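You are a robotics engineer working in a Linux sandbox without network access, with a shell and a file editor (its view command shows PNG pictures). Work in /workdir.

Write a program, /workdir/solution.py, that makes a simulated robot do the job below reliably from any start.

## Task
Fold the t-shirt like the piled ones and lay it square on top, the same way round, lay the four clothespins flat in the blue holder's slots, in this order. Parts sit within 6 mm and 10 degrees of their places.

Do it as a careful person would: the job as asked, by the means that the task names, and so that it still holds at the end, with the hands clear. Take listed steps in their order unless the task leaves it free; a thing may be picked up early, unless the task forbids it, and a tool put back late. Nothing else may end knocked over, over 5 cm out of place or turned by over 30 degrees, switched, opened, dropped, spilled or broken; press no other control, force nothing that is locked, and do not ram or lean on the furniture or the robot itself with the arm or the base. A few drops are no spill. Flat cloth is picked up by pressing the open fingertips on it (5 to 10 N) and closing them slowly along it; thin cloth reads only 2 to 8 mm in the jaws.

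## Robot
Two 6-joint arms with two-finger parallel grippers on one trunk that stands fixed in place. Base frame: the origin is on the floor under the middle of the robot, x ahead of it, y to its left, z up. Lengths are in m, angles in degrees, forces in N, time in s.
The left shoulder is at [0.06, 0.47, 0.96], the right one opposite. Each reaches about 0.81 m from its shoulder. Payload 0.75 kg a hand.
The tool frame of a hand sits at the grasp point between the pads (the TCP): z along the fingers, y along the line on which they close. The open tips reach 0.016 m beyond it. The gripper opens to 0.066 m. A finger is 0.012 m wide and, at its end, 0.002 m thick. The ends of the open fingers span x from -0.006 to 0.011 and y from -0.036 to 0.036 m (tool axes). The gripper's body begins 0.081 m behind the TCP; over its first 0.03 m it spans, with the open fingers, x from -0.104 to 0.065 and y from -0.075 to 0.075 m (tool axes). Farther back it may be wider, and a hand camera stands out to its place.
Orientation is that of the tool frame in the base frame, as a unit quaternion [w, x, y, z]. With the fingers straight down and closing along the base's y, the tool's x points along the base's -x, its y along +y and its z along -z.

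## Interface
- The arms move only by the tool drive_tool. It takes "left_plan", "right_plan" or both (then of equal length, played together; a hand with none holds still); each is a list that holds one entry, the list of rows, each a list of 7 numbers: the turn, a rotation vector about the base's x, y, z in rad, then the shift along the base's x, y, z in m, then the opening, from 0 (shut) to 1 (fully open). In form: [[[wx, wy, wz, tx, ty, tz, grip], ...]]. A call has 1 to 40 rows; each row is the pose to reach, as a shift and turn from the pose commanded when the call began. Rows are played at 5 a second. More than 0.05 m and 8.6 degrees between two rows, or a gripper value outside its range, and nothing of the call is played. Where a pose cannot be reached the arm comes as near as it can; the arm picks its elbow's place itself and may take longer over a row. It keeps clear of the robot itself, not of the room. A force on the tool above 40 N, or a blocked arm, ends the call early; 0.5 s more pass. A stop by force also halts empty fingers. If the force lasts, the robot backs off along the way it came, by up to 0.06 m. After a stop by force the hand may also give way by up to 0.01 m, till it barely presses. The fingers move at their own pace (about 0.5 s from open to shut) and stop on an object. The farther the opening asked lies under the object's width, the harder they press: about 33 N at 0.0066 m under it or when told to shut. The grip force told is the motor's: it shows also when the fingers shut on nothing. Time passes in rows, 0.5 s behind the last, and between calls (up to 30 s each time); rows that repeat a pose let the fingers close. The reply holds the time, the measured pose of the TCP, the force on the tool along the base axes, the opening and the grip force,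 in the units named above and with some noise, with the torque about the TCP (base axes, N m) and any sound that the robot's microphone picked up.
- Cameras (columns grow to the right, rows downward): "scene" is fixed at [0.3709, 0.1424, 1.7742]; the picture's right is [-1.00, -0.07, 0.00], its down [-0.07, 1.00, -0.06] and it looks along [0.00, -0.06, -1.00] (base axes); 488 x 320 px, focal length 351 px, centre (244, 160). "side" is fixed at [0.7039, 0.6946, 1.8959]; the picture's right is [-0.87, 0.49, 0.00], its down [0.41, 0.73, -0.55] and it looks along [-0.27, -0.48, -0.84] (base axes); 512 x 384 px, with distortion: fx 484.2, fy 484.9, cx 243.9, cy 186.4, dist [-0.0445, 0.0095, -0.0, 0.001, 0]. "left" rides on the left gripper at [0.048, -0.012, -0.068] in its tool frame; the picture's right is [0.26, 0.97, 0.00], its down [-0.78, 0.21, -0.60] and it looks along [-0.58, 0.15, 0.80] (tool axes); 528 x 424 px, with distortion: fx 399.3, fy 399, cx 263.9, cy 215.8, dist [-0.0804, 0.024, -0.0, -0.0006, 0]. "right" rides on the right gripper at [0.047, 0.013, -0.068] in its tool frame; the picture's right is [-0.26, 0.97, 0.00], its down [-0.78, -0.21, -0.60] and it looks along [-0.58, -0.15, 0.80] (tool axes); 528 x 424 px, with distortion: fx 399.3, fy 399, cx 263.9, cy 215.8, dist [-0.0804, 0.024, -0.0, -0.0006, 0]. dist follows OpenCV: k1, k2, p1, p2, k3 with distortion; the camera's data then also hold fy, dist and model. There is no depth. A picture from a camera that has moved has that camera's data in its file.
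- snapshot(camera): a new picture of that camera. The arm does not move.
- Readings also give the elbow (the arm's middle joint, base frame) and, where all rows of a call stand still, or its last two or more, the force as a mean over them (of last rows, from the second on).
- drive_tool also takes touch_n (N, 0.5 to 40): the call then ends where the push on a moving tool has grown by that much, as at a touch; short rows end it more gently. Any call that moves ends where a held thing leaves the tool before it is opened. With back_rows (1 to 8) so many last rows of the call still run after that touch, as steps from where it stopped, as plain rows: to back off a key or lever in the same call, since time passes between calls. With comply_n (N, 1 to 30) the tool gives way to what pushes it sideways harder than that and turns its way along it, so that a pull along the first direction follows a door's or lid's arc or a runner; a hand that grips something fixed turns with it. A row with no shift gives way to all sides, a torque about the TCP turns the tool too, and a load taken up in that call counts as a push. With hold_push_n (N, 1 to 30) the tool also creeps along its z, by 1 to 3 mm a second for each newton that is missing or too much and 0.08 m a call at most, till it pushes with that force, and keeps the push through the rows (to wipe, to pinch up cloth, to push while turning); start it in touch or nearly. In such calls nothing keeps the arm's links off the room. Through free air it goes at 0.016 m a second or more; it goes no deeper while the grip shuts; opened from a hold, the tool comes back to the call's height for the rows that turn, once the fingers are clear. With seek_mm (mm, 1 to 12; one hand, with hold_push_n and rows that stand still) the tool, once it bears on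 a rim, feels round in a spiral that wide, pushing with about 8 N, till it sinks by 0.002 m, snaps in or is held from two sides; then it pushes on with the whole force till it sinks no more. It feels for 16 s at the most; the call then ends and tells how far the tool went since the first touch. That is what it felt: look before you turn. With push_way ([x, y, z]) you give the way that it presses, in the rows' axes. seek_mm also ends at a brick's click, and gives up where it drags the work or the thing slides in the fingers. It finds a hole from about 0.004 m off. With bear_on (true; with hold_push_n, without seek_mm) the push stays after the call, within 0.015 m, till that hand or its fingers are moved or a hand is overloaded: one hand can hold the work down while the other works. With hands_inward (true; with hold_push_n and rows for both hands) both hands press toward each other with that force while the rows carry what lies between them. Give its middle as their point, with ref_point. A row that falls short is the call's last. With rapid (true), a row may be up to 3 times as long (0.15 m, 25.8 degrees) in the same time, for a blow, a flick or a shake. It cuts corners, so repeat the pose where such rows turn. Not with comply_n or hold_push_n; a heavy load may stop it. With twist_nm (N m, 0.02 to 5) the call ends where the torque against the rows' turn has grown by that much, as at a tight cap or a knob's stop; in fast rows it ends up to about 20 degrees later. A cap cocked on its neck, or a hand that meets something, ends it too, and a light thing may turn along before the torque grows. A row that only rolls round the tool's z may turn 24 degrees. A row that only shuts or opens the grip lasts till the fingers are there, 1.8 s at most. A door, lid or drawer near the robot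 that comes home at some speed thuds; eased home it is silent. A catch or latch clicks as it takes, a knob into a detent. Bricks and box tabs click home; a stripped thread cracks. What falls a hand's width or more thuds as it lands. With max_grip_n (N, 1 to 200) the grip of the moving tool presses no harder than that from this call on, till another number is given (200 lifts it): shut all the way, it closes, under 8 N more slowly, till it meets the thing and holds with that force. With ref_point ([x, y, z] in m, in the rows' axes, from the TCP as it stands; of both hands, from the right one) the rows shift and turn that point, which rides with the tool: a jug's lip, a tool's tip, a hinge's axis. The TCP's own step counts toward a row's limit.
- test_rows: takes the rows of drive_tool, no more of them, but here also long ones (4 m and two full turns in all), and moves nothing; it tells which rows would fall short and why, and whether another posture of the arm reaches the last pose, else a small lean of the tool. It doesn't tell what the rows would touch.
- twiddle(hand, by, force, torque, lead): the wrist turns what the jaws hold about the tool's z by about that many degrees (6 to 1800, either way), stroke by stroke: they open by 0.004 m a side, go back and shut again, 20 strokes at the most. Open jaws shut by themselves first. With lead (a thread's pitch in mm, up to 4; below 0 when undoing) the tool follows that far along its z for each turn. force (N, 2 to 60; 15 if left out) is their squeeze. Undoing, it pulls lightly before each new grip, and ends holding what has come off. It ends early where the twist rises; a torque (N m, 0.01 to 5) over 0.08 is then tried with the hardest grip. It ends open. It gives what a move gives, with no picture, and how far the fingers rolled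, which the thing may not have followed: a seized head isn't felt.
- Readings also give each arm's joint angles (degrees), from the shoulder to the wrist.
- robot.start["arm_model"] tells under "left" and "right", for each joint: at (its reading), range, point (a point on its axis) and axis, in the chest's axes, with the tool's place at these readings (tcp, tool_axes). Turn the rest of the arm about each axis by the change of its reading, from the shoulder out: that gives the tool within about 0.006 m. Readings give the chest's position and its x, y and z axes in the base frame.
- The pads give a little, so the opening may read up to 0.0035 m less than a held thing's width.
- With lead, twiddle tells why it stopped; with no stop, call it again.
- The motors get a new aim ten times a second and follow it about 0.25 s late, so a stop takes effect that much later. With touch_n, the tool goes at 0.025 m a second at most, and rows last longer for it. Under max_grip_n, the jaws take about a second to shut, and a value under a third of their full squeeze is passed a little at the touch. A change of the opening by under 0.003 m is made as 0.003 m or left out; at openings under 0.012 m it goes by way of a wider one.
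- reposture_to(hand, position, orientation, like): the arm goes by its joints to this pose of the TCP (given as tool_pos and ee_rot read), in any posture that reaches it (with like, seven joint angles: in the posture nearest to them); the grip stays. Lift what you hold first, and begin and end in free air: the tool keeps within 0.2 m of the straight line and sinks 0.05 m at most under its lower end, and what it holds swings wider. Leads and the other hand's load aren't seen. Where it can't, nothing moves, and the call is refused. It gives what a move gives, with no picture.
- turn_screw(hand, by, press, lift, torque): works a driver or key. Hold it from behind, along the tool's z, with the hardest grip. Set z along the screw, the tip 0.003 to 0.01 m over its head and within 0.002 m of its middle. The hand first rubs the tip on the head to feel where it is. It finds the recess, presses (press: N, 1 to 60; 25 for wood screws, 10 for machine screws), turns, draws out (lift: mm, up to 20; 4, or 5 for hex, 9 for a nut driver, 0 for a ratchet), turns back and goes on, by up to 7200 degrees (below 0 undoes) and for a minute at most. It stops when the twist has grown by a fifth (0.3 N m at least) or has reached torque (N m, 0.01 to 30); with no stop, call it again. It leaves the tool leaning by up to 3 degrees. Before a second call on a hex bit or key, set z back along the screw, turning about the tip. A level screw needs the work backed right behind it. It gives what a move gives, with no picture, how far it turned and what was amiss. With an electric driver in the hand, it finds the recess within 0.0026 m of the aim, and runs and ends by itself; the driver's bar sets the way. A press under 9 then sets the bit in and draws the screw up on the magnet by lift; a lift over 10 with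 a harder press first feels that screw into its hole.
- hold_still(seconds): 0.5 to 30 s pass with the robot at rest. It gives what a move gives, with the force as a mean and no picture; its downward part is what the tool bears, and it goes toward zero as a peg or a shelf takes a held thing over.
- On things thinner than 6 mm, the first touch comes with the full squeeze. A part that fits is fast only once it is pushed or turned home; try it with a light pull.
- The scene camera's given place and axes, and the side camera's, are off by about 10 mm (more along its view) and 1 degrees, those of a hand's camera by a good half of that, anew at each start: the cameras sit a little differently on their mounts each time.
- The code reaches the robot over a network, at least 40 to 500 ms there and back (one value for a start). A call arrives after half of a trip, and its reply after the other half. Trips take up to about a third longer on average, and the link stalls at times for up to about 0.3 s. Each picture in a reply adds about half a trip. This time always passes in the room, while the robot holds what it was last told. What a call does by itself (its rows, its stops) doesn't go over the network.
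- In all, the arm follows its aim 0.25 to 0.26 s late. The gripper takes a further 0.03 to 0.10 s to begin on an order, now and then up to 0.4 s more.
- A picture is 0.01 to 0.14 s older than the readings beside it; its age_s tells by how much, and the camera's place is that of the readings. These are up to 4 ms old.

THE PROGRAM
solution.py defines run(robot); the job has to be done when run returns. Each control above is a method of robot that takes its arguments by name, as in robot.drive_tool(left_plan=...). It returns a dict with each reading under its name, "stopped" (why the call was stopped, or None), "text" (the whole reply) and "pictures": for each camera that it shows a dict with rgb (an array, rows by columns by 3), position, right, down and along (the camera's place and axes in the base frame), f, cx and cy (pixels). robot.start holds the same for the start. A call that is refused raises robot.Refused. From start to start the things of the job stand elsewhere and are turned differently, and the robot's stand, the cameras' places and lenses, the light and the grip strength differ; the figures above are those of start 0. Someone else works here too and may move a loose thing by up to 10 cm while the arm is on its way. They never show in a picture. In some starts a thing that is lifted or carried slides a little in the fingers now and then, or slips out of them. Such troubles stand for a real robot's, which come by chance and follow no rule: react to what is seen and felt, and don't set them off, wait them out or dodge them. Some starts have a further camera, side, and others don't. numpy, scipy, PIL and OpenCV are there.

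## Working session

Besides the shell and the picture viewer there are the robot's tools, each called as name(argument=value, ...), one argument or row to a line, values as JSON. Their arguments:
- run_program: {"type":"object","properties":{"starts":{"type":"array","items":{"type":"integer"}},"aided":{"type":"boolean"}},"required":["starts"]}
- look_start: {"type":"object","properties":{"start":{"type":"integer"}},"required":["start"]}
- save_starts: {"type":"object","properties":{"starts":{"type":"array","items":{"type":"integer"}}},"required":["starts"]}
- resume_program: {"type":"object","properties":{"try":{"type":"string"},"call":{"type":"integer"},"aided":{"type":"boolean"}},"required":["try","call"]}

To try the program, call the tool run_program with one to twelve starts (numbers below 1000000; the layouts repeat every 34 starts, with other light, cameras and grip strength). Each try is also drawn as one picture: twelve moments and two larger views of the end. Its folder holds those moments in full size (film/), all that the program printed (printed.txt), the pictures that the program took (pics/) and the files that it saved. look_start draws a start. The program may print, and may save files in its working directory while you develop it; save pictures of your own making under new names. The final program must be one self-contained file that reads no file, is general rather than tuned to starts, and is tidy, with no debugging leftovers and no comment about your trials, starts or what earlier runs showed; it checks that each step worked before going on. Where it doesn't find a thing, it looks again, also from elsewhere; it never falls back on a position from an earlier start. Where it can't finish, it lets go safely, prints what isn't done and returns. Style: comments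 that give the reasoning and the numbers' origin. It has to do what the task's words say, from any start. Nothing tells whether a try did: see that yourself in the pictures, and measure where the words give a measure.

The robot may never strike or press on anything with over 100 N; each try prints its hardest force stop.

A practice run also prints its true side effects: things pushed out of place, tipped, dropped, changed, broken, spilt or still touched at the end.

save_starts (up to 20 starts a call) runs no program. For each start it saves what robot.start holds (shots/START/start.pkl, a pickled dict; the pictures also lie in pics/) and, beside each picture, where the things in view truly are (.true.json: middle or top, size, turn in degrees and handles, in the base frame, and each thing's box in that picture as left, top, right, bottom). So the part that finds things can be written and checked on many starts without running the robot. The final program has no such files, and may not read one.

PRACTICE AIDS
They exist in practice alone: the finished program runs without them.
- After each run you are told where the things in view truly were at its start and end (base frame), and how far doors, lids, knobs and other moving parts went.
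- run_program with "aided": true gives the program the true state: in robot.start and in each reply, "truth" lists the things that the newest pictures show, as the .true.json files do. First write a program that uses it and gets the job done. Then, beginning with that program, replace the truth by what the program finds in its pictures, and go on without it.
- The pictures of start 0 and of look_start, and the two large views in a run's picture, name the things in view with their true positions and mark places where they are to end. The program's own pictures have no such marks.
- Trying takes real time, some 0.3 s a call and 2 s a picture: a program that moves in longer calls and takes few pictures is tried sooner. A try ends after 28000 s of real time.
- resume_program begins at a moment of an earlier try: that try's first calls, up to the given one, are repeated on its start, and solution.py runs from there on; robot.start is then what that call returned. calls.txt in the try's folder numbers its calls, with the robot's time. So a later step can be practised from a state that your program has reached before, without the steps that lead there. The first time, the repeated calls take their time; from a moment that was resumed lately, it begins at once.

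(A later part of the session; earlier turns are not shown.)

```bash
cd /workdir && cat dev/f1_geom.py dev/f2_cam.py
```

```text
from collections import namedtuple
from functools import cached_property

import cv2
import numpy as np
from scipy.optimize import least_squares
from scipy.spatial.transform import Rotation

# ---------------------------------------------------------------- geometry
# Metres throughout. Headings and leans are in degrees, joint angles in radians.

TABLE = 0.74                                  # height of the table top
UP = np.array([0.0, 0.0, 1.0])
DOWN = np.diag([-1.0, 1.0, -1.0])             # tool axes, fingers down and closing along y
TIP = np.array([0.003, 0.0, 0.016])           # middle of the fingers' ends, tool frame
FULL_GAP = 0.066


class Unfinished(Exception):
    """A step that could not be done."""


def unit(heading):
    """Level unit vector with this heading."""
    return np.array([np.cos(np.radians(heading)), np.sin(np.radians(heading)), 0.0])


def heading_of(v):
    return float(np.degrees(np.arctan2(v[1], v[0])))


def wrap(angle, period=360.0):
    return (angle + period / 2) % period - period / 2


def turn(rotvec):
    return Rotation.from_rotvec(rotvec).as_matrix()


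def rotvec(R):
    return Rotation.from_matrix(R).as_rotvec()


def about_y(a):
    return np.array([[np.cos(a), 0, np.sin(a)], [0, 1, 0], [-np.sin(a), 0, np.cos(a)]])


def about_z(a):
    return np.array([[np.cos(a), -np.sin(a), 0], [np.sin(a), np.cos(a), 0], [0, 0, 1]])


def tipped(lean, toward):
    """The turn that swings downward fingers by `lean` toward a heading."""
    return turn(unit(toward - 90) * np.radians(lean))


def tool_axes(yaw, lean=0.0, toward=None):
    """Fingers down, the camera facing `yaw`, the jaws closing across it; then leaned."""
    return tipped(lean, yaw if toward is None else toward) @ about_z(np.radians(yaw)) @ DOWN


def blend(R0, R1, share):
    return turn(rotvec(R1 @ R0.T) * share) @ R0


class Frame:
    """A place on the table: u runs along its heading, v to the left of that."""

    def __init__(self, x, y, yaw):
        self.origin, self.yaw = np.array([x, y, TABLE]), yaw
        self.u, self.v = unit(yaw), unit(yaw + 90)

    def __call__(self, u, v, height=0.0):
        return self.origin + u * self.u + v * self.v + height * UP

    def local(self, points):
        return (np.asarray(points) - self.origin) @ np.stack([self.u, self.v], 1)

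    def grid(self, half, step, height=0.0):
        """A level square of points round the origin: rows along u, columns along v."""
        line = np.arange(-round(half / step), round(half / step) + 1) * step
        return self(line[:, None, None], line[:, None], height)

    def shifted(self, u, v, yaw=0.0):
        return frame_at(self(u, v), self.yaw + yaw)


def frame_at(point, yaw):
    return Frame(point[0], point[1], yaw)


def between(a, b, share):
    return frame_at(a.origin + (b.origin - a.origin) * share, a.yaw + wrap(b.yaw - a.yaw) * share)


def apart(a, b):
    """Distance of two points as seen from above."""
    return float(np.hypot(a[0] - b[0], a[1] - b[1]))


def nearest(frames, point, within):
    frame = min(frames, key=lambda frame: apart(frame.origin, point), default=None)
    return frame if frame and apart(frame.origin, point) < within else None


def signed_distance(points, polygon):
    """Distance of 2-D points from an anticlockwise polygon, negative inside."""
    side = np.roll(polygon, -1, 0) - polygon
    to = points[:, None] - polygon
    off = to - np.clip((to * side).sum(-1) / (side * side).sum(-1), 0, 1)[..., None] * side
    size = np.linalg.norm(off, axis=-1)
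    each, k = np.arange(len(points)), size.argmin(1)
    return size[each, k] * np.sign(side[k, 1] * off[each, k, 0] - side[k, 0] * off[each, k, 1])


def box(length, width):
    """An anticlockwise rectangle about the origin."""
    return np.array([[1, -1], [1, 1], [-1, 1], [-1, -1]]) * [length / 2, width / 2]


def hull(points):
    """The anticlockwise convex polygon round points, as seen from above."""
    return cv2.convexHull(np.array(points, np.float32)[:, :2].copy())[:, 0].astype(float)


def footprint(*things):
    """The convex polygon round some things, each a frame and an outline in it."""
    return hull([frame(u, v) for frame, polygon in things for u, v in polygon])


def mirrored(half):
    """An anticlockwise polygon from its left half, given from back to front."""
    return np.array([(u, -v) for u, v in half] + [(u, v) for u, v in half[::-1] if v])


def robust_fit(misses, doubt, scales):
    """Least squares whose misses count less beyond each scale in turn; `doubt` holds the unknowns near 0."""
    x, doubt = np.zeros(len(doubt)), np.asarray(doubt)
    for scale in scales:
        for _ in range(4):
            miss = misses(x)
            slope = np.stack([misses(x + step) - miss for step in np.eye(len(x)) * 1e-5], 1) / 1e-5
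            weight = 1 / (1 + (miss / scale) ** 2) / scale ** 2
            x = x - np.linalg.solve(slope.T @ (slope * weight[:, None]) + np.diag(doubt ** -2.0),
                                    slope.T @ (weight * miss) + x / doubt ** 2)
    return x
# ---------------------------------------------------------------- pictures

class Picture:
    """An image with its lens and the camera's place and axes (right, down, along)."""

    def __init__(self, data):
        self.rgb = data["rgb"]
        self.K = np.array([[data["f"], 0, data["cx"]], [0, data.get("fy", data["f"]), data["cy"]], [0, 0, 1]])
        self.dist = np.array(data.get("dist", np.zeros(5)), float)
        self.place = np.array(data["position"], float)
        self.axes = Rotation.from_matrix(np.stack([data["right"], data["down"], data["along"]], 1)).as_matrix()
        self.hidden = np.zeros(self.rgb.shape[:2], bool)       # what the fingers cover

    def rays(self, pixels):
        """Rays through pixels, in the camera's own axes."""
        if not len(pixels):
            return np.zeros((0, 3))
        flat = cv2.undistortPoints(np.asarray(pixels, float).reshape(-1, 1, 2), self.K, self.dist).reshape(-1, 2)
        return np.c_[flat, np.ones(len(flat))]

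    def pixels(self, points):
        seen = (np.asarray(points) - self.place) @ self.axes
        depth = np.maximum(seen[..., 2], 1e-3)
        x, y = seen[..., 0] / depth, seen[..., 1] / depth
        k1, k2, p1, p2, k3 = self.dist
        r2 = np.minimum(x * x + y * y, 1.5)            # the polynomial folds back far outside the frame
        gain = 1 + k1 * r2 + k2 * r2 ** 2 + k3 * r2 ** 3
        x, y = (x * gain + 2 * p1 * x * y + p2 * (r2 + 2 * x * x),
                y * gain + 2 * p2 * x * y + p1 * (r2 + 2 * y * y))
        return np.clip(np.stack([x, y], -1) * self.K.diagonal()[:2] + self.K[:2, 2], -1e4, 1e4)

    def on_plane(self, pixels, z):
        return meet_plane(self.place, self.rays(pixels) @ self.axes.T, z)

    def sample(self, image, points):
        """What an image of this picture's size shows at a grid of points; 0 outside it."""
        at = self.pixels(points).astype(np.float32)
        return cv2.remap(image.astype(np.float32), at[..., 0], at[..., 1], cv2.INTER_LINEAR)

    def without(self, frame, polygon, height):
        """This picture, with an upright prism in it counted as hidden."""
        corners = self.pixels(np.array([frame(u, v, h) for u, v in polygon for h in (0, height)]))
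        mask = cv2.fillConvexPoly(np.zeros(self.hidden.shape, np.uint8), cv2.convexHull(corners.astype(np.int32)), 1)
        self.hidden = self.hidden | grown(mask, 9)
        return self

    @cached_property
    def kinds(self):
        """Masks of cloth, holder, wood and bare table.

        Ratios of colours keep their values in shadow. In redness, cloth gives over 0.15, the table
        under 0.03 and a pin 0.06 to 0.1 more than the table round it. Only the holder is more blue
        than red; where it glares, it is still 0.15 bluer than the table.
        """
        r, g, b = cv2.split(cv2.GaussianBlur(self.rgb.astype(np.float32), (0, 0), 0.8))
        redness, blueness = (r - g) / (r + g + 30), (b - r) / (b + r + 30)
        cloth, table = (redness > 0.125) & (r > 50), (redness < 0.07) & (g > 50) & (blueness < 0.05)
        usual_red, usual_blue = (np.median(tint[table]) if table.any() else 0.0 for tint in (redness, blueness))
        holder = opened((blueness > 0.05) | ((blueness > usual_blue + 0.15) & (b > 90)), 3)
        holder = ~opened(~np.pad(holder, 51), 51)[51:-51, 51:-51]      # with the pins that lie in it
        table &= ~holder
        # Shadow takes up to 0.04 off the redness of table and pins alike, and so does the holder's blue light.
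        around = cv2.blur(np.where(table, redness, usual_red), (5, 5))
        around = np.where(holder, -1, cv2.morphologyEx(around, cv2.MORPH_OPEN, np.ones((71, 71))))     # wider than a pin
        wood = (redness > np.clip(around, usual_red - 0.04, usual_red) + 0.042) & (r > 25)
        wood &= ~grown(opened(redness > 0.17, 9), 9)           # cloth, with its blurred edge
        kinds = {"cloth": cloth, "holder": holder, "wood": wood, "table": table}
        return {kind: opened(mask, 3) & ~self.hidden for kind, mask in kinds.items()}

    def rim(self, kind):
        """Pixels along the line where a kind of thing meets bare table."""
        by_table = grown(self.kinds["table"], 7)
        by_table[:2], by_table[-2:], by_table[:, :2], by_table[:, -2:] = 0, 0, 0, 0
        found = [np.zeros((0, 2))]
        for contour in contours(self.kinds[kind], 150):
            along = np.roll(contour, -3, 0) - np.roll(contour, 3, 0)
            along = along / np.maximum(np.linalg.norm(along, axis=1), 1e-6)[:, None]
            # A contour runs through a thing's last pixels, about half a pixel inside its edge.
            edge = contour + 0.4 * np.c_[-along[:, 1], along[:, 0]]
            found.append(edge[by_table[contour[:, 1], contour[:, 0]]])
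        return np.concatenate(found)

    def cloth_edge(self, near, inward, height):
        """The point on a line through `near` where bare table gives way to cloth, or None if that does not show."""
        line, u = frame_at(near, inward), np.arange(-0.035, 0.035, 0.0005)
        points = line(u[:, None, None], np.linspace(-0.006, 0.006, 7)[:, None], height)
        cloth, table = (self.sample(self.kinds[kind], points).mean(1) > 0.5 for kind in ("cloth", "table"))
        first = cloth.argmax()
        if cloth[first] and table[max(first - 24, 0):first].any():     # up to 12 mm of deep shadow may lie between
            return line(u[first], 0)


def meet_plane(place, rays, z):
    return place + rays * ((z - place[2]) / np.minimum(rays[:, 2], -1e-3))[:, None]


def grown(mask, size):
    return cv2.dilate(mask.astype(np.uint8), np.ones((size, size), np.uint8)) > 0


def opened(mask, size):
    return cv2.morphologyEx(mask.astype(np.uint8), cv2.MORPH_OPEN, np.ones((size, size), np.uint8)) > 0


def contours(mask, least_area):
    found = cv2.findContours(mask.astype(np.uint8), cv2.RETR_EXTERNAL, cv2.CHAIN_APPROX_NONE)[0]
    return [contour[:, 0] for contour in found if cv2.contourArea(contour) > least_area]


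def thinned(points, most):
    return points[np.linspace(0, len(points) - 1, min(most, len(points))).astype(int)]


# The last 30 mm of a finger as the hand camera sees it (tool frame, y counted from the pad).
FINGER = np.array([[0.0134, 0.0144, -0.014], [0.008, -0.0002, 0.016],
                   [-0.0021, -0.0003, 0.016], [-0.0125, 0.0023, -0.014]])


def finger_mask(picture, mount, gap):
    """The pixels that the fingers cover: their edges run on straight to the picture's border."""
    mask = np.zeros(picture.rgb.shape[:2], np.uint8)
    for side in (-1, 1):
        seen = ((FINGER + [0, gap / 2, 0]) * [1, side, 1] - mount[0]) @ mount[1]
        corners = picture.pixels(picture.place + seen @ picture.axes.T)
        corners[[0, 3]] += 12 * (corners[[0, 3]] - corners[[1, 2]])
        cv2.fillPoly(mask, [corners.astype(np.int32)], 1)
    return grown(mask, 9)


def fit_mount(pictures):
    """A hand camera's true place and axes in the tool frame, from the outline of the open fingers.

    The fingers are what stays dark in all of the camera's pictures: under 0.35 of the usual brightness,
    where the floor has 0.5. Their edge is half way up to the table's.
    """
    first, (place, axes) = pictures[0], pictures[0].given_mount
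    value = cv2.GaussianBlur(np.max([p.rgb.max(2) for p in pictures], 0).astype(np.float32), (0, 0), 0.8)
    dark = grown(value < 0.43 * np.median(value), 3) & (value < 0.6 * np.median(value))
    outlines = sorted(contours(dark, 3000), key=lambda outline: outline[:, 0].mean())
    if len(outlines) != 2:
        raise Unfinished("a hand's camera does not show its fingers")
    ends = []
    for outline in outlines:           # each finger's last 85 px, from the corner farthest from the picture's border
        border = ((outline < 3) | (outline > np.array(value.shape[::-1]) - 4)).any(1)
        tip = outline[np.linalg.norm(outline - outline[border].mean(0), axis=1).argmax()]
        ends.append(first.rays([tip, *outline[~border & (np.linalg.norm(outline - tip, axis=1) < 85)]])[:, :2])

    def misses(x, whole):
        """In pixels, of the whole outline or of that corner. Two fingertips fix the camera's place far better
        than its turn, which is held back."""
        found = [x[:3] / 0.005, x[3:] / 0.003]
        for side, end in zip((-1, 1), ends):
            seen = ((FINGER + [0, first.gap / 2, 0]) * [1, side, 1] - place - x[:3]) @ turn(x[3:]) @ axes
            seen = seen[:, :2] / seen[:, 2:]
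            found.append((signed_distance(end, seen[::-side]) if whole else end[0] - seen[1]) * first.K[0, 0])
        return np.concatenate(found)

    x = np.zeros(6)
    for whole, loss in ((False, "linear"), (True, "soft_l1")):
        x = least_squares(misses, x, loss=loss, x_scale=0.005, args=(whole,)).x
    return place + x[:3], turn(x[3:]) @ axes
```

```bash
cd /workdir && cat dev/f3_arm.py dev/f4_calib.py; cat build.py ev.py
```

```text
# ---------------------------------------------------------------- arms

# Both arms, from robot.start["arm_model"]: the shoulder turns and pitches, the elbow
# pitches, the wrist rolls, pitches and rolls. The rolls of the left arm are mirrored.
SHOULDER = {"left": np.array([0.06, 0.47, 0.96]), "right": np.array([0.06, -0.47, 0.96])}
MIRROR = {"left": -1.0, "right": 1.0}
UPPER_ARM, FOREARM, HAND = np.array([0.06, 0.0, 0.3]), 0.3, 0.2
SHOULDER_STOP, ROLL_STOP = np.radians([70, 175])
# By test_rows, the gripper's body (0.09 behind the fingertips) meets the trunk if its middle comes nearer than this x.
TRUNK = 0.24


def forward(side, q):
    """Fingertip and tool axes at six joint angles."""
    m = MIRROR[side]
    upper = about_z(m * q[0]) @ about_y(q[1])
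    fore = upper @ about_y(q[2])
    R = fore @ about_z(m * q[3]) @ about_y(q[4]) @ about_z(m * q[5])
    return SHOULDER[side] + upper @ UPPER_ARM + fore[:, 2] * FOREARM + R @ (TIP + HAND * UP), R


def inverse(side, tip, R, near):
    """Joint angles for a pose, with the elbow up and the wrist's two rolls close to those of `near`."""
    m = MIRROR[side]
    wrist = tip - R @ (TIP + HAND * UP) - SHOULDER[side]
    swing, out = np.arctan2(wrist[1], wrist[0]), np.hypot(wrist[0], wrist[1])
    a, b, crook = np.linalg.norm(UPPER_ARM), FOREARM, np.arctan2(UPPER_ARM[0], UPPER_ARM[2])
    bend = np.arccos(np.clip((wrist @ wrist - a * a - b * b) / (2 * a * b), -1, 1))
    pitch = np.arctan2(out, wrist[2]) - np.arctan2(b * np.sin(bend), a + b * np.cos(bend)) - crook
    W = (about_z(swing) @ about_y(pitch + bend + crook) @ about_z(m * near[3])).T @ R
    # With the wrist straight to within a few degrees the pose says nothing of the forearm's roll: it stays.
    x, y = W[:2, 2]
    roll = np.arctan2(2 * x * y, x * x - y * y + max(0.06 ** 2 - x * x - y * y, 0)) / 2
    W = about_z(roll).T @ W
    nod = np.arctan2(W[0, 2], W[2, 2])
    W = about_y(nod).T @ W
    last = near[5] + wrap(m * np.arctan2(W[1, 0], W[0, 0]) - near[5], 2 * np.pi)
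    return np.array([m * swing, pitch, bend + crook, near[3] + m * roll, nod, last])


# Friction makes each joint stop short of its command by about this much, in the way it last moved.
DEAD_BAND = np.radians([0.35, 0.58, 0.42, 0.22, 0.22, 0.35])
ROW_STEP, ROW_TURN = 0.036, 6.5        # leaves room under drive_tool's 0.05 m and 8.6 degrees for the above


class Arm:
    """One arm, moved in true fingertip poses: its joints' errors and friction are allowed for."""

    def __init__(self, robot, side, reading):
        self.robot, self.side = robot, side
        self.reading = reading         # the newest readings, shared by both arms
        self.grip = float(np.clip(self.gap / FULL_GAP, 0, 1))
        self.offsets = np.zeros(6)     # true minus read joint angles
        self.shift = np.zeros(3)       # true minus told place of the shoulder
        self.slack = np.zeros(6)       # how far each joint's command is ahead of the joint
        self.mount = None              # the hand camera's place and axes in the tool frame, once calibrated

    @property
    def gap(self):
        return self.reading[self.side + "_finger_gap"]

    @property
    def force(self):
        return np.array(self.reading[self.side + "_contact_force"])

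    def read_pose(self):
        w, x, y, z = self.reading[self.side + "_ee_rot"]
        R = Rotation.from_quat([x, y, z, w]).as_matrix()
        return np.array(self.reading[self.side + "_tool_pos"]) + R @ TIP, R

    @property
    def joints(self):
        told = np.radians(self.reading[self.side + "_joint angles"])[[0, 1, 3, 4, 5, 6]]
        return inverse(self.side, *self.read_pose(), told)      # finer than the told angles

    def pose_at(self, q):
        """The true pose at read joint angles."""
        tip, R = forward(self.side, q + self.offsets)
        return tip + self.shift, R

    def joints_at(self, tip, R, near):
        return inverse(self.side, tip - self.shift, R, near + self.offsets) - self.offsets

    @property
    def tip(self):
        return self.pose_at(self.joints)[0]

    @property
    def axes(self):
        return self.pose_at(self.joints)[1]

    def away(self, point):
        """The heading from the shoulder to a point."""
        return heading_of(point - SHOULDER[self.side])

    def distance(self, point):
        return apart(point, SHOULDER[self.side])

    def easy_yaw(self, point, yaw):
        """Of `yaw` and its opposite, the one that keeps the last joint far from its stops."""
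        return self.away(point) + wrap(yaw - self.away(point), 180)

    def spare(self, tip, R):
        """How far a pose is from the arm's limits: the full stretch, low down the shoulder's stop, and the trunk."""
        wrist = tip - R @ (TIP + HAND * UP) - SHOULDER[self.side] - self.shift
        out, height = np.hypot(wrist[..., 0], wrist[..., 1]), wrist[..., 2]
        elbow = about_y(SHOULDER_STOP + self.offsets[1]) @ UPPER_ARM
        low = elbow[0] + np.sqrt(np.maximum(FOREARM ** 2 - (height - elbow[2]) ** 2, 0)) - 0.004 - out
        high = np.linalg.norm(UPPER_ARM) + FOREARM - 0.008 - np.hypot(out, height)
        return np.minimum(np.where(height < 0.09, low, high), tip[..., 0] - 0.09 * R[0, 2] - TRUNK)

    def first_reachable(self, poses, margin=0.015):
        """The first of some poses with this much to spare, else the one with the most."""
        return max(poses, key=lambda pose: min(self.spare(*pose), margin))

    def reaching(self, tip, R):
        """This pose, its fingers swung as little as it takes toward the slant that reaches farthest out, or in."""
        farthest = tipped(64, self.away(tip) if tip[0] > TRUNK + 0.06 or self.distance(tip) > 0.58 else 180) @ -UP
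        axis = np.cross(R[:, 2], farthest)
        swing = axis / max(np.linalg.norm(axis), 1e-9) * np.arctan2(np.linalg.norm(axis), R[:, 2] @ farthest)
        return self.first_reachable([(tip, turn(swing * share) @ R) for share in np.linspace(0, 1, 65)], 0.012)

    def rows_for(self, poses, grips):
        """drive_tool's rows for true poses; the joint commands and slack that they end on; where each joint last turned."""
        q, slack, rows = self.joints, self.slack, []
        tip0, R0 = forward(self.side, q + slack)
        last, last_R, turned_at = tip0 - R0 @ TIP, R0, q
        for pose, opening in zip(poses, grips):
            goal = self.joints_at(*pose, q)
            ahead = np.where(abs(goal - q) > np.radians(0.04), np.sign(goal - q) * DEAD_BAND, slack)
            turned_at = np.where(ahead * slack <= 0, q, turned_at)
            q, slack = goal, ahead
            tip, R = forward(self.side, q + slack)
            # Where friction or a joint's stop asks for more than one row may do, later rows catch up.
            step, swing = tip - R @ TIP - last, rotvec(R @ last_R.T)
            last = last + step * min(1, 0.048 / max(np.linalg.norm(step), 1e-9))
            last_R = turn(swing * min(1, np.radians(8.3) / max(np.linalg.norm(swing), 1e-9))) @ last_R
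            rows.append([*rotvec(last_R @ R0.T), *(last - tip0 + R0 @ TIP), opening])
        return rows, (q + slack, slack, turned_at)

    def note_slack(self, command, slack, turned_at):
        """A joint that has clearly moved on trails by its whole dead band; any other by what is left over."""
        moving = (self.joints - turned_at) * np.sign(slack) > np.radians(0.3)
        self.slack = np.where(moving, slack, np.clip(command - self.joints, -DEAD_BAND, DEAD_BAND))

    def send(self, rows, **options):
        return play({self: rows}, **options)

    def move(self, way, grip=None, pace=1.0, **options):
        return move({self: way}, grip, pace, **options)

    def set_gap(self, gap, **options):
        """Open or shut the jaws where they are. A call may end early as cloth shifts in them, so it is repeated."""
        for _ in range(3):
            if self.send([[0] * 6 + [min(gap / FULL_GAP, 1)]] * 2, **options):
                break

    def lower(self, tip, R, heights):
        """Down to these heights over a pose, a call each: every step takes out the last one's error without a
        joint having to turn back. False if the hand meets something: it then trails and pushes."""
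        for height in heights:
            self.move([(tip + UP * height, R)])
            if self.tip[2] > tip[2] + height + 0.005 and self.force[2] > 7:
                return False
        return True

    def travel(self, tip, R, grip=None):
        """Through free air by the joints, which keeps the wrist's rolls off their stops, and not lower than need be."""
        # Of the wrist's two postures, the one that nods forward leads on to far and high poses without a half turn.
        postures = [self.joints_at(tip, R, np.radians([0, 0, 0, roll, 0, 0])) for roll in (0, 50, -50)]
        start, goal = self.joints, max(postures, key=lambda q: q[4] > 0 and abs(q[5]) < ROLL_STOP)
        way, floor = [], min(self.tip[2], tip[2])
        for share in np.linspace(0, 1, int(np.degrees(abs(goal - start)).max() / 12) + 2)[1:]:
            point, axes = self.pose_at(start + (goal - start) * share)
            way.append((np.r_[point[:2], max(point[2], floor)], axes))
        return self.move(way, grip)

    def rise(self, height):
        """Straight up to at least this height over the table."""
        tip = np.r_[self.tip[:2], TABLE + height]
        if tip[2] > self.tip[2] + 0.005:
            self.move([self.reaching(tip, self.axes)])

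    def park(self):
        """Out of the other arm's way and of the cameras' view."""
        self.rise(0.14)
        self.travel(SHOULDER[self.side] + [0.26, -0.02 * MIRROR[self.side], 0.06], tool_axes(0), 1.0)

    def look(self):
        """A new picture from the hand camera, placed where the camera truly is."""
        self.reading.update(self.robot.snapshot(camera=self.side))
        picture = Picture(self.reading["pictures"][self.side])
        tip, R = self.read_pose()
        picture.side, picture.joints, picture.gap = self.side, self.joints, self.gap
        picture.given_mount = R.T @ (picture.place - tip) + TIP, R.T @ picture.axes
        if self.mount:
            picture.place, picture.axes = self.camera_at(picture.joints)
            picture.hidden = finger_mask(picture, self.mount, self.gap)
        return picture

    def camera_at(self, q):
        tip, R = self.pose_at(q)
        return tip + R @ (self.mount[0] - TIP), R @ self.mount[1]

    def view(self, spot, distance, yaw, lean=-15, grip=1.0):
        """A picture that shows a spot from this distance, in the part that the open fingers leave free.

        The spot lies 25 degrees off the fingers' way, so a lean of -25 looks straight down.
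        """
        camera = self.mount[0] - TIP if self.mount else np.array([0.045, 0.012 * MIRROR[self.side], -0.084])
        sight = camera + ([0.006, 0, 0] - camera) * distance / 0.093       # between the fingertips, just short of them
        choice = [tipped(more, self.away(spot)) @ tool_axes(yaw, lean) for more in sorted(range(-30, 61, 2), key=abs)]
        self.travel(*self.first_reachable([(spot - R @ sight, R) for R in choice], 0.02), grip)
        return self.look()


def play(plans, **options):
    """Play each arm's rows of turn, shift and opening together. True if they ran to their end."""
    lead = next(iter(plans))
    lead.reading.update(lead.robot.drive_tool(
        **{arm.side + "_plan": [np.array(rows, float).tolist()] for arm, rows in plans.items()}, **options))
    for arm, rows in plans.items():
        arm.grip = float(rows[-1][6])
        if lead.reading["stopped"]:
            arm.slack = np.zeros(6)    # a stop sets the command to where the tool got
    return not lead.reading["stopped"]


def move(ways, grip=None, pace=1.0, **options):
    """Take arms through poses (tip, axes) in step and in straight lines; the opening goes evenly to `grip`."""
    poses = {arm: [(arm.tip, arm.axes)] for arm in ways}
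    for goals in zip(*ways.values()):
        legs = [(arm, *poses[arm][-1], *goal) for arm, goal in zip(ways, goals)]
        n = 1
        for _, tip0, R0, tip, R in legs:
            swing = np.linalg.norm(rotvec(R @ R0.T))
            rows = max((np.linalg.norm(tip - tip0) + TIP[2] * swing) / ROW_STEP, np.degrees(swing) / ROW_TURN)
            n = max(n, int(rows / pace) + 1)
        for arm, tip0, R0, tip, R in legs:
            poses[arm] += [(tip0 + (tip - tip0) * k / n, blend(R0, R, k / n)) for k in range(1, n + 1)]
    count = len(next(iter(poses.values())))
    grips = {arm: np.linspace(arm.grip, arm.grip if grip is None else grip, count) for arm in ways}
    for first in range(1, count, 40):
        plans = {arm: arm.rows_for(poses[arm][first:first + 40], grips[arm][first:]) for arm in ways}
        if not play({arm: rows for arm, (rows, _) in plans.items()}, **options):
            return False
        for arm, (_, end) in plans.items():
            arm.note_slack(*end)
    return True
# ---------------------------------------------------------------- the flat shirt, and calibration on it

# Half the outline of the flat shirt as (u from the hem, v from its middle line), measured in the
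# hand camera's pictures: hem corner, armpit, the cuff's two ends, shoulder, collar, nape.
SHIRT = mirrored([(0.0, 0.166), (0.265, 0.166), (0.250, 0.204), (0.342, 0.261), (0.3995, 0.163),
                  (0.438, 0.067), (0.449, 0.054), (0.436, 0.026), (0.434, 0.0)])
RIM = 0.003                            # height of the flat shirt's rim

# What is expected of each unknown: six joint offsets, the hand camera's turn about the fingertips,
# and the fingertip's error at HOME. The readings are good to a few millimetres there, whatever the offsets.
ARM_DOUBT = np.r_[np.radians([0.8, 0.6, 0.7, 2.5, 2.5, 2.5, 0.4, 0.4, 0.05]), 0.0025, 0.0015, 0.0025]
HOME = inverse("right", np.array([0.48, -0.42, 0.78]), DOWN, np.zeros(6))


def calibrate(arms, pictures, shirt):
    """Fit the arms' errors, and the shirt's place, to hand pictures of the flat shirt.

    The offsets, a few degrees at the wrist, hardly change during a job, so one fit serves all of it.
    Returns the shirt's frame and each picture's median miss.
    """
    mounts = {arm: fit_mount([p for p in pictures if p.side == arm.side]) for arm in arms}
    by_side = {arm.side: arm for arm in arms}
    for p in pictures:
        p.hidden = finger_mask(p, mounts[by_side[p.side]], p.gap)
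    rims = [p.rays(thinned(p.rim("cloth"), 80)) for p in pictures]

    def misses(x):
        """Sets the arms' errors. For each picture, how far its rim then lies off the outline, as an angle."""
        for arm, own in zip(arms, x[3:].reshape(len(arms), -1)):
            arm.offsets, tilt = own[:6], turn(own[6:9])
            arm.shift = own[9:] + forward(arm.side, HOME)[0] - forward(arm.side, HOME + arm.offsets)[0]
            arm.mount = TIP + tilt @ (mounts[arm][0] - TIP), tilt @ mounts[arm][1]
        frame, found = shirt.shifted(x[0], x[1], np.degrees(x[2])), []
        for p, rays in zip(pictures, rims):
            place, axes = by_side[p.side].camera_at(p.joints)
            points = meet_plane(place, rays @ axes.T, TABLE + RIM)
            found.append(signed_distance(frame.local(points), SHIRT) / np.linalg.norm(points - place, axis=1))
        return found

    doubt = np.concatenate([[0.05, 0.05, 0.1]] + [ARM_DOUBT] * len(arms))
    x = robust_fit(lambda x: np.concatenate(misses(x)), doubt, (0.1, 0.05, 0.025, 0.012, 0.008))
    return shirt.shifted(x[0], x[1], np.degrees(x[2])), [np.median(abs(miss)) for miss in misses(x) if len(miss)]
"""build.py part... : joins dev parts into solution.py ('f' = all final parts); start_id maps saved starts"""
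import sys,glob,pickle,os,json
ids=json.load(open('ids.json'))
for f in glob.glob('shots/*/start.pkl'):
    s=int(f.split('/')[1])
    if s not in ids.values():
        ids['%.4f_%.4f_%.4f'%tuple(pickle.load(open(f,'rb'))['pictures']['scene']['position'])]=s
json.dump(ids,open('ids.json','w'))
files=[]
for p in sys.argv[1:]: files+=sorted(glob.glob('dev/f[0-9]*.py')) if p=='f' else sorted(glob.glob(f'dev/f[{p[1:]}]_*.py')) if p[0]=='f' else [f'dev/{p}.py']
src=''.join(open(f).read().rstrip('\n')+'\n\n\n' for f in files).rstrip('\n')+'\n'
if 'hooks' not in sys.argv and 'keepmarks' not in sys.argv: src=''.join(l for l in src.splitlines(True) if not l.lstrip().startswith('mark(self'))
if 'start_id(' in src:
    src+=f"\nIDS={ids}\ndef start_id(robot):\n    return IDS.get('%.4f_%.4f_%.4f'%tuple(robot.start['pictures']['scene']['position']),-1)\n"
compile(src,'solution.py','exec')
open('solution.py','w').write(src)
"""ev.py run tag starts: true corners of the laid shirt in the true pile's frame, and the extent of the orange in the picture"""
exec(open('off.py').read())
run,tag=sys.argv[1:3]; rows=[]
for s in sys.argv[3:]:
    f=f'runs/{run}_start{s}/{tag}.pkl'
    if not os.path.exists(f): print(s,'none'); continue
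    D=pickle.load(open(f,'rb')); p=Picture(D['pic']); p.truth=D['truth'] or []
    sh=things(p,'orange t-shirt')[0]; pl=sorted(things(p,'folded orange t-shirt'),key=lambda t:-t['centre'][2])
    if not pl: print(s,'no pile'); continue
    F=Frame(*pl[0]['centre'][:2],wrap(pl[0]['yaw']+90))
    c=np.array([F.local(np.array(q)) for q in sh['corners']])*1000
    near=c[np.argsort(c[:,0])[:2]]; far=c[np.argsort(c[:,0])[2:]]
    near=near[np.argsort(-near[:,1])]; far=far[np.argsort(-far[:,1])]
    rim=F.local(p.on_plane(p.rim('cloth'),TABLE+0.052))*1000; rim=rim[(abs(rim)<170).all(1)]
    neck=F.local(np.array(sh['neck']))*1000; hem=np.mean([F.local(np.array(q))[0] for q in sh['own_corners'][:2]])*1000
    row=[*near.ravel(),*far.ravel(),*neck,hem,rim[:,0].max(),rim[:,1].max(),rim[:,1].min(),(sh['top_z']-TABLE)*1000]; rows.append(row)
    fmt='near L(%4.0f %4.0f) R(%4.0f %4.0f) far L(%4.0f %4.0f) R(%4.0f %4.0f) neck(%4.0f %4.0f) hem %4.0f | seen far %4.0f left %4.0f right %4.0f | top %3.0f'
    print('%6s'%s,fmt%tuple(row),'len %3.0f'%(rim[:,0].max()-near[:,0].mean()))
print('  mean',fmt%tuple(np.mean(rows,0))); print('    sd',fmt%tuple(np.std(rows,0)))
```

```bash
cd /workdir && python3 ev.py 041 F0 75 87 68 83 65 60 43 58 45 90 63 67; cat runs/041_start43/log.txt | cut -c1-220 | head -120; ls runs/041_start43 | tr '\n' ' '
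```

```text
    75 near L(-119   82) R( -87 -100) far L(  91   90) R(  94  -76) neck(  61    7) hem   67 | seen far  109 left   97 right -101 | top  77 len 212
    87 near L(-105   89) R( -94  -96) far L(  97   77) R(  86  -90) neck(  86   -6) hem   84 | seen far  123 left   96 right -101 | top  83 len 223
    68 near L(-105  102) R(-109  -85) far L( 103   96) R( 103  -76) neck(  77    5) hem   86 | seen far  123 left  104 right  -91 | top  77 len 230
    83 near L( -97   90) R( -88  -90) far L( 109   84) R( 107  -82) neck(  85   10) hem   98 | seen far  119 left  103 right  -92 | top  78 len 212
    65 near L(-103  105) R(-109  -82) far L( 105   81) R(  90  -83) neck(  79    8) hem   87 | seen far  113 left  111 right  -89 | top  75 len 219
    60 near L( -97  100) R( -98  -78) far L( 110   87) R(  98  -84) neck(  92    4) hem   96 | seen far  119 left  104 right  -86 | top  77 len 216
    43 near L(-132  200) R(-175   78) far L(  98   52) R(  68  -78) neck(  90    8) hem  -66 | seen far  105 left  170 right  -89 | top  75 len 258
    58 near L(-112   90) R( -96  -96) far L(  95   87) R(  92  -72) neck(  76    9) hem   77 | seen far   95 left   97 right -104 | top  80 len 200
    45 near L(-121   78) R( -92  -95) far L(  76   94) R( 101  -72) neck(  76   21) hem   75 | seen far  115 left  105 right  -98 | top  82 len 221
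    90 near L(-107   97) R(-114  -68) far L(  98   75) R(  73 -105) neck(  78    9) hem   81 | seen far  106 left  106 right -105 | top  78 len 217
    63 near L( -98   89) R( -93  -95) far L( 110   88) R( 115  -87) neck(  82    6) hem   90 | seen far  111 left  101 right -101 | top  83 len 207
    67 near L(-115   95) R(-108  -91) far L( 100   80) R(  98  -67) neck(  67   -5) hem   65 | seen far  103 left  101 right  -95 | top  80 len 214
  mean near L(-109  101) R(-105  -75) far L(  99   83) R(  94  -81) neck(  79    6) hem   70 | seen far  112 left  108 right  -96 | top  79
    sd near L(  10   31) R(  23   47) far L(   9   11) R(  13   10) neck(   9    7) hem   42 | seen far    8 left   19 right    6 | top   3
None
== C
  fit (4.6, 15.1, 1.6) [449. 522.] 0.77 [0.426 0.275] -3.4
  pic C0 right
  pic C1 right
  pic C2 right
  pic C3 right
  pic C4 right
   SHORT right 0.02 [0.186 0.081 0.88 ]  []
  pic C5 left
  pic C6 left
  pic C7 left
  pic C8 left
  pic C9 left
  pic C10 left
== S
   SHORT right 0.095 [0.135 0.021 1.029]  ['rightan: row 20 (row 20: joint 5 at its end (1 is at the shoulder); short by 0.018 m and 1.0 degrees)']
  pic S0 right
  pic S1 right
   SHORT right 0.091 [ 0.189 -0.03   1.006]  ['rightan: row 7 (row 7: joint 5 at its end (1 is at the shoulder); short by 0.026 m and 4.0 degrees)']
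  pic S2 right
  pic S3 right
  pic S4 right
  fit (6.7, -9.2, -1.9) [221. 183.] 0.75 [ 0.507 -0.197] 3.1
== K
  pic K0 right
  shape [237.5  14.5] ('tilt', 0, 'z', 8)
pick right [ 0.326 -0.102] (2.3, 0, False) 0.0141
put_down
  pic K1 right
  done put_down 0.0657 [-2.1 -4.2 -1.6]
== L
  pic L0 left
  edge 0.0
pinch False t=113.6 l tip=[ 6.5 -0.1  4.9] z=[-0.1  -0.1  -0.99] q=[  1.  12. 151.  12.  23. -12.] F=[1.3 1.7 8. ] gap=0.0 
  pic L1 left
  edge -8.0
pinch True t=128.3 l tip=[-1.7 -1.7  4.6] z=[-0.09 -0.1  -0.99] q=[ -2.  11. 152.  13.  22. -14.] F=[1.3 1.2 8.9] gap=0.0027 
>> Lcorner [(-12, -150, 2), (12, 42, 28), (305, 237, 2), (332, -247, 2), (425, 5, 2)] 0.92 30
  pic L2 left
  fit (-15.6, -20.4, 14.4) [449. 522.] 0.2 [0.489 0.487] 11.9
  pic L3 left
  edge 0.0
pinch True t=146.5 l tip=[2.5 0.4 4.8] z=[ 0.07 -0.07 -0.99] q=[ -4.  33. 104.   5.  38.  38.] F=[-4.4 -0.3  9.3] gap=0.0023 
>> Lcuff [(-12, -151, 2), (16, 18, 12), (335, -55, 17), (336, -242, 2), (420, 10, 2)] 0.77 29
  pic L4 left
  pic L5 left
  tuck (0, 0)
== D
  pic D0 left
  pic D1 left
  fit (-13.2, 10.6, -0.8) [449. 351.] 1.27 [0.428 0.208] -3.2
== R
  pic R0 left
  edge 3.0
pinch False t=179.5 l tip=[ 8.8 -0.2  7.4] z=[-0.4   0.11 -0.91] q=[ 56.  37. 101.  15.  61.  44.] F=[ 1.8 -4.8  8.5] gap=0.0 
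  pic R1 left
  edge -6.0
pinch True t=189.2 l tip=[-3.4  0.4  7.6] z=[-0.42  0.12 -0.9 ] q=[57. 39. 98. 16. 64. 44.] F=[ 3.4 -3.3  8.6] gap=0.0019 
>> Rcorner [(7, -36, 18), (15, -15, 11), (335, -66, 17), (299, -228, 2), (424, -1, 2)] 0.63 29
  pic R2 left
  fit (-21.3, 31.6, -15.8) [449. 522.] 0.19 [0.452 0.096] -19.0
  pic R3 left
  edge 0.0
pinch True t=206.8 l tip=[ 8.8 -5.5  4.6] z=[ 0.09  0.06 -0.99] q=[47. 53. 63. -9. 61.  2.] F=[-6.   5.2  7.5] gap=0.0023 
>> Rcuff [(8, -31, 21), (15, -15, 11), (332, -67, 14), (329, 55, 21), (422, -7, 2)] 0.5 26
  pic R4 left
  pic R5 left
  tuck (0, 0)
== W
  pic W0 left
  pic W1 left
  fit (-14.8, 0.8, 1.5) [449. 186.] 0.6 [0.481 0.225] -0.1
  fit (6.8, -5.1, 1.1) [449. 174.] 0.36 [0.264 0.221] 1.0
  fit (-2.4, -0.2, -0.6) [449. 177.] 0.46 [0.688 0.225] -0.8
  pic W2 left
  pic W3 left
  fit (-10.6, 5.8, 2.3) [449. 186.] 0.7 [0.549 0.161] 2.3
  fit (9.3, -3.4, 0.4) [449. 175.] 0.37 [0.334 0.149] 2.7
  fit (-2.3, -0.6, -0.7) [449. 177.] 0.58 [0.756 0.168] 1.6
== H
  pic H0 left
  edge 2.0
  pic H1 right
  edge 0.0
pinch True t=288.5 l tip=[14.5 -2.7  7.9] z=[ 0.17 -0.57 -0.8 ] q=[  30.   26.  135.  108.   26. -157.] F=[-4.1  1.8  9.7] gap=0.0027 
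pinch True t=288.5 r tip=[12.8  4.3  6.7] z=[ 0.12  0.58 -0.8 ] q=[ 59.  50.  78.  33.  19. -61.] F=[-3.5 -4.   7.5] gap=0.0042 
>> Htop [(14, -9, 256), (-2, 5, 236), (180, -64, 14), (174, 60, 17), (268, 0, 2)] 0.33 263
top t=292.5 l tip=[  0.9  68.7 244.7] z=[ 0.03 -0.57 -0.82] q=[ 33. -16. 126.  33.  53. -69.] F=[ 0.8 -0.1 -2. ] gap=0.0027 
top t=292.5 r tip=[  1.7 -66.8 245.9] z=[-0.02  0.58 -0.82] q=[ 62.  28.  69.  20.  53. -40.] F=[2.7 6.6 1.1] gap=0.0042 
  pic H2 left
  pic H3 right
  fit (0.6, 4.1, 3.1) [449. 186.] 0.26 [0.551 0.163] 5.7
>> Hdown [(231, -27, 32), (194, 60, 7), (178, -64, 11), (174, 61, 10), (266, -1, 2)] 0.28 53
down t=297.6 l tip=[202.5  70.   32.2] z=[ 0.05 -0.57 -0.82] q=[  18.   36.  101.   51.   41. -104.] F=[-3.6  1.1  1.8] gap=0.0027 
down t=297.6 r tip=[201.4 -65.4  35.2] z=[ 0.21  0.68 -0.71] q=[ 47.  63.  49.  35.  30. -70.] F=[ 0.2 -0.1  2.1] gap=0.0042 
   SHORT right 0.026 [ 0.32 -0.49  1.02]  []
== T
  pic T0 left
  fit (-3.1, -3.6, 1.5) [236. 176.] 0.65 [0.445 0.149] 7.3
  pic T1 left
  fit (2.8, -7.8, 3.6) [244. 176.] 0.68 [0.456 0.163] 170.6
== M
  pic M0 right
  pic M1 right
  fit (-0.1, -0.0, 0.1) [221. 183.] 0.75 [ 0.507 -0.197] 3.2
   SHORT right 0.025 [ 0.483 -0.146  0.775]  []
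   SHORT right 0.04 [ 0.503 -0.161  0.84 ]  []
  pic M2 right
  pic M3 right
  fit (12.9, -11.4, -1.4) [221. 183.] 0.78 [ 0.488 -0.157] 1.8
== Y
  pic Y0 left
  fit (8.6, -1.5, -0.8) [449. 179.] 0.38 [0.349 0.182] 169.8
   length 231
pinch True t=385.0 l tip=[66.9 -3.9  9.9] z=[ 0.14 -0.6  -0.79] q=[  19.   32.  120.   79.   32. -147.] F=[-4.1  0.5  9.1] gap=0.0046 
pinch True t=385.0 r tip=[62.2  5.8 10.6] z=[ 0.34  0.52 -0.79] q=[ 61.  56.  66.  -8.  19. -10.] F=[-3.2 -4.8  6.6] gap=0.0061 
>> Yhung [(-71, 174, 8), (-61, 152, 18), (-158, -3, 158), (-148, 99, 140), (-176, -9, 259)] 0.23 274
hung t=404.4 l tip=[-171.9   63.1  259.6] z=[ 0.05 -0.58 -0.82] q=[ 63.  32.  59.  14.  56. -24.] F=[ 4.6 -8.7  1.1] gap=0.0046 
hung t=404.4 r tip=[-163.4  -83.8  260.2] z=[-0.06  0.57 -0.82] q=[ 21. -10. 116.  36.  67. -88.] F=[-2.   0.1 -1.3] gap=0.0057 
B0.pkl B1.pkl B2.pkl B3.pkl C0.pkl C1.pkl C10.pkl C2.pkl C3.pkl C4.pkl C5.pkl C6.pkl C7.pkl C8.pkl C9.pkl D0.pkl D1.pkl E0.pkl E1.pkl F0.pkl F1.pkl H0.pkl H1.pkl H2.pkl H3.pkl Hdown.pkl Htop.pkl K0.pkl K1.pkl L0.pkl L1.pkl L2.pkl L3.pkl L4.pkl L5.pkl Lcorner.pkl Lcuff.pkl M0.pkl M1.pkl M2.pkl M3.pkl P0.pkl P1.pkl P10.pkl P100.pkl P101.pkl P102.pkl P103.pkl P104.pkl P105.pkl P106.pkl P107.pkl P108.pkl P109.pkl P11.pkl P110.pkl P111.pkl P112.pkl P113.pkl P114.pkl P115.pkl P116.pkl P117.pkl P118.pkl P119.pkl P12.pkl P120.pkl P121.pkl P122.pkl P123.pkl P124.pkl P125.pkl P126.pkl P127.pkl P128.pkl P129.pkl P13.pkl P130.pkl P131.pkl P132.pkl P133.pkl P134.pkl P135.pkl P136.pkl P137.pkl P138.pkl P139.pkl P14.pkl P140.pkl P141.pkl P142.pkl P143.pkl P144.pkl P145.pkl P146.pkl P147.pkl P148.pkl P149.pkl P15.pkl P16.pkl P17.pkl P18.pkl P19.pkl P2.pkl P20.pkl P21.pkl P22.pkl P23.pkl P24.pkl P25.pkl P26.pkl P27.pkl P28.pkl P29.pkl P3.pkl P30.pkl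 P31.pkl P32.pkl P33.pkl P34.pkl P35.pkl P36.pkl P37.pkl P38.pkl P39.pkl P4.pkl P40.pkl P41.pkl P42.pkl P43.pkl P44.pkl P45.pkl P46.pkl P47.pkl P48.pkl P49.pkl P5.pkl P50.pkl P51.pkl P52.pkl P53.pkl P54.pkl P55.pkl P56.pkl P57.pkl P58.pkl P59.pkl P6.pkl P60.pkl P61.pkl P62.pkl P63.pkl P64.pkl P65.pkl P66.pkl P67.pkl P68.pkl P69.pkl P7.pkl P70.pkl P71.pkl P72.pkl P73.pkl P74.pkl P75.pkl P76.pkl P77.pkl P78.pkl P79.pkl P8.pkl P80.pkl P81.pkl P82.pkl P83.pkl P84.pkl P85.pkl P86.pkl P87.pkl P88.pkl P89.pkl P9.pkl P90.pkl P91.pkl P92.pkl P93.pkl P94.pkl P95.pkl P96.pkl P97.pkl P98.pkl P99.pkl R0.pkl R1.pkl R2.pkl R3.pkl R4.pkl R5.pkl Rcorner.pkl Rcuff.pkl S0.pkl S1.pkl S2.pkl S3.pkl S4.pkl T0.pkl T1.pkl W0.pkl W1.pkl W2.pkl W3.pkl Y0.pkl Y1.pkl Yhung.pkl Ylaid.pkl calls.txt film film.png joints.pkl log.txt pics printed.txt solution.py 
```

```bash
cd /workdir && PILE=1 H=0.19 W=0.16 RES=0.001 Z=0.05 C=6 python3 rect.py 041 F0 75 87 68 83 65 60 43 58 45 90 63 67; cat dev/hooks.py dev/dbg.py
```

```text
JOB = {}; PINS = True
def staged(cls, name, tag):
    f = getattr(cls, name)
    def g(self, *a):
        stage(tag if isinstance(tag, str) else tag(*a)); JOB[cls.__name__] = self; return f(self, *a)
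    setattr(cls, name, g)
for n, t in dict(fold_side=lambda s, side: 'L' if side > 0 else 'R', bring_in_right_cuff='D', bring_in_strip='W', fold_hem='H', turn_round='T', lay_on_pile='Y').items(): staged(Folding, n, t)
_sp = Folding.slide_pile
def slide_pile(self, *a):
    if STAGE[0] == 'T': stage('M')
    return _sp(self, *a)
Folding.slide_pile = slide_pile
staged(Scene, '__init__', 'S'); staged(Pins, 'clear_away', 'K'); staged(Pins, 'fill_holder', 'P')
def true_piles():
    return [tf(t).shifted(0, 0, 90) for t in sorted(thing('folded orange t-shirt'), key=lambda t: -t['centre'][2])]
def beauty(job, tag):
    R, P = job.right, job.scene.pile; stage(tag)
    R.view(P(-0.02, 0, 0.06), 0.36, P.yaw, -22); T = true_piles()
    if T: T = Frame(*T[0].origin[:2], wrap(T[0].yaw, 180)); report(T, tag); log('  centre', err(frame_at(thing('orange t-shirt')[0]['centre'], 0), T)[:2], 'pile', err(T, job.home), 'believed', err(P, T), 'lower', [err(t, T, 180) for t in true_piles()[1:]])
    if tag in 'EF': R.view(P(0, 0, 0.06), 0.27, P.yaw + 75, 45); R.rise(0.2)
_ret = Folding.return_pile
def return_pile(self):
    beauty(self, 'E')
    stage('B')
    try: _ret(self)
    finally: beauty(self, 'F')
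Folding.return_pile = return_pile
def mark(job, tag, F):
    robot = job.right.robot
    if tag == 'holder':
        F, empty, astray = F; HT = thing('blue holder')
        if HT: HT = tf(HT[0]); log('holder', err(F, HT, 180), len(empty), [err(p, HT.shifted(0, 0, 90), 180) for p in astray], 'true', [(*err(tf(t), HT.shifted(0, 0, 90), 180), round((t['centre'][2] - TABLE) * 1000), t['tilt']) for t in thing('clothespin') if apart(t['centre'], HT.origin) < 0.08])
    elif tag == 'sink': log('  sink', round(F[1] * 1000), ((job.right.tip - F[0]) * 1000 - [0, 0, F[1] * 1000]).round(1), job.right.force, job.right.gap)
    elif tag in ('shape', 'slot'):
        pic, pin, h = F if tag == 'shape' else (F[0], F[2], SLOT_FLOOR)
        T = min(thing('clothespin'), key=lambda t: apart(t['centre'], (pin or F[1]).origin), default=None); HT = thing('blue holder')
        more = ''
        if tag == 'slot' and HT and T:
            ST = nearest(slots_of(tf(HT[0])), F[1].origin, 1); own = nearest(slots_of(fit_outline([pic], "holder", job.scene.holder, HOLDER, [0.001, HOLDER_TOP])), F[1].origin, 1)
            ST = frame_at(ST.origin, F[1].yaw + wrap(ST.yaw - F[1].yaw, 180)); more = ('seen', err(pin, F[1], 180), 'own', err(pin, own, 180), 'true', err(tf(T), ST, 180))
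        log(' ', tag, pin and (np.array(pin_shape(pic, pin, h)) * [1e6, 1e3]).round(1), T and ('tilt', T['tilt'], 'z', round((T['centre'][2] - TABLE) * 1000)), *more)
    elif tag == 'tuck': log('  tuck', F)
    elif tag in ('length', 'beyond', 'skew', 'out'): log('  ', tag, round(F * 1000))
    elif tag == 'pile': log('pile', err(F, job.home), [err(t, F, 180) for t in true_piles()])
    elif isinstance(job, Folding):
        name = STAGE[0] + tag; fixed(robot, 'side', name)
        if not thing('orange t-shirt'): fixed(robot, 'scene', name + 's')
        report(F, name)
        if tag not in ('corner', 'cuff'): show(job.left, tag, F); show(job.right, tag, F)
_pinch = pinch
def pinch(grips):
    ok = _pinch(grips)
    for arm, grip in grips.items(): show(arm, f'pinch {ok}', frame_at(grip.edge, grip.inward))
    return ok
_edge = Picture.cloth_edge
def cloth_edge(self, near, inward, h):
    e = _edge(self, near, inward, h); log('  edge', None if e is None else round(1000 * frame_at(near, inward).local(e)[0], 1)); return e
Picture.cloth_edge = cloth_edge
_fit = fit_outline
def fit_outline(ps, kind, frame, polygon, *a, **k):
    f = _fit(ps, kind, frame, polygon, *a, **k)
    if kind == 'cloth': log('  fit', err(f, frame), (np.ptp(f.outline, axis=0) * 1000).round(), round(f.support, 2), f.origin[:2].round(3), round(f.yaw, 1))
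    return f
fit_outline.__defaults__ = None
_pick = Pins.pick
def pick(self, arm, pin, *a):
    m = _pick(self, arm, pin, *a); log('pick', arm.side, pin.origin[:2].round(3), m and (round(m[0] * 1000, 1), round(m[1]), m[2]), arm.gap); return m
Pins.pick = pick
def logged(name):
    f = getattr(Pins, name)
    def g(self, *a):
        log(name); r = f(self, *a); log('  done', name, self.right.gap, self.right.force); return r
    setattr(Pins, name, g)
for n in ('put_down', 'put_in_slot', 'roll_over', 'take_out'): logged(n)
Pins.fill_holder = (lambda f: lambda self: PINS and f(self))(Pins.fill_holder)
_run = run
@guarded
def run(robot):
    globals().update(VARIANTS.get(start_id(robot), {})); log(VARIANTS.get(start_id(robot))); stage('C'); _run(robot)
import pickle, time, traceback
LOG = open('log.txt', 'w')
np.set_printoptions(suppress=True, linewidth=170, precision=4, legacy='1.25')
def log(*a): print(*a, file=LOG, flush=True)
TRUTH = [None]; COUNT = [0]; JOINTS = []
def thing(name):
    return [t for t in TRUTH[0] or [] if t['name'] == name]
def true_frame(truth):
    sh = [t for t in truth if t['name'] == 'orange t-shirt'][0]
    oc = np.array(sh['own_corners']); o = (oc[0] + oc[1]) / 2
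    return Frame(o[0], o[1], heading_of(np.array(sh['neck']) - o))
def err(a, b, per=360):
    return None if a is None or b is None else (*(b.local(a.origin) * 1000).round(1).tolist(), float(round(wrap(a.yaw - b.yaw, per), 1)))
def tf(t): return Frame(*t['centre'][:2], t['yaw'])
def report(S, tag):
    sh = thing('orange t-shirt')
    if not sh: return
    sh = sh[0]
    log('>>', tag, [tuple(int(round(1000 * x)) for x in [*S.local(np.array(p)), p[2] - TABLE]) for p in sh['own_corners'] + [sh['neck']]], sh['lies_open'], round((sh['top_z'] - TABLE) * 1000))
def keep(p, tag, at=None):
    pic = dict(rgb=p.rgb, f=p.K[0, 0], fy=p.K[1, 1], cx=p.K[0, 2], cy=p.K[1, 2], dist=p.dist, position=p.place, right=p.axes[:, 0], down=p.axes[:, 1], along=p.axes[:, 2])
    pickle.dump(dict(pic=pic, truth=TRUTH[0], at=at, extra={k: v for k, v in vars(p).items() if k not in ('rgb', 'kinds', 'pins')}), open(f'{tag}.pkl', 'wb'))
    return p
def fixed(robot, cam, tag):
    if cam not in robot.start['pictures']: cam = 'scene'
    r = robot.snapshot(camera=cam); TRUTH[0] = r.get('truth'); return keep(Picture(r['pictures'][cam]), tag)
def show(arm, tag, S=None):
    r = arm.reading; tip = arm.tip
    if S is not None: tip = np.r_[S.local(tip), tip[2] - TABLE]
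    log(f"{tag} t={r['clock']} {arm.side[0]} tip={(tip*1000).round(1)} z={arm.axes[:,2].round(2)} q={np.degrees(arm.joints).round()} F={arm.force} gap={arm.gap} {(r.get('stopped') or '')[:70]}")
STAGE = ['s']
def stage(name): STAGE[0] = name; COUNT[0] = 0; log('==', name)
_look = Arm.look
def look(self):
    p = _look(self); TRUTH[0] = self.reading.get('truth'); tag = f'{STAGE[0]}{COUNT[0]}'; COUNT[0] += 1
    log('  pic', tag, self.side); return keep(p, tag, p.on_plane([[264, 130]], TABLE)[0])
Arm.look = look
_move = move
def move(ways, *a, **k):
    before = {arm: (arm.joints, arm.slack.copy(), arm.tip) for arm in ways}
    ok = _move(ways, *a, **k)
    for arm, way in ways.items():
        miss = np.linalg.norm(arm.tip - way[-1][0]); text = arm.reading['text'].split('\n')
        goal = inverse(arm.side, *way[-1], arm.joints + arm.offsets) - arm.offsets
        JOINTS.append(dict(side=arm.side, q0=before[arm][0], s0=before[arm][1], goal=goal, q=arm.joints, s=arm.slack.copy(), n=len(way), opt=k, ok=ok, d=way[-1][0] - before[arm][2], miss=arm.tip - way[-1][0], F=arm.force))
        if miss > 0.02 or not ok: log('   SHORT', arm.side, round(miss, 3), way[-1][0].round(3), (arm.reading['stopped'] or '')[:90], [l[:5] + l[55:170] for l in text if 'short' in l][:1])
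    return ok
def guarded(job):
    def run(robot):
        try: job(robot)
        except Exception as e: log(traceback.format_exc()); print('ERR', repr(e)[:200])
        pickle.dump(JOINTS, open('joints.pkl', 'wb'))
    return run
```

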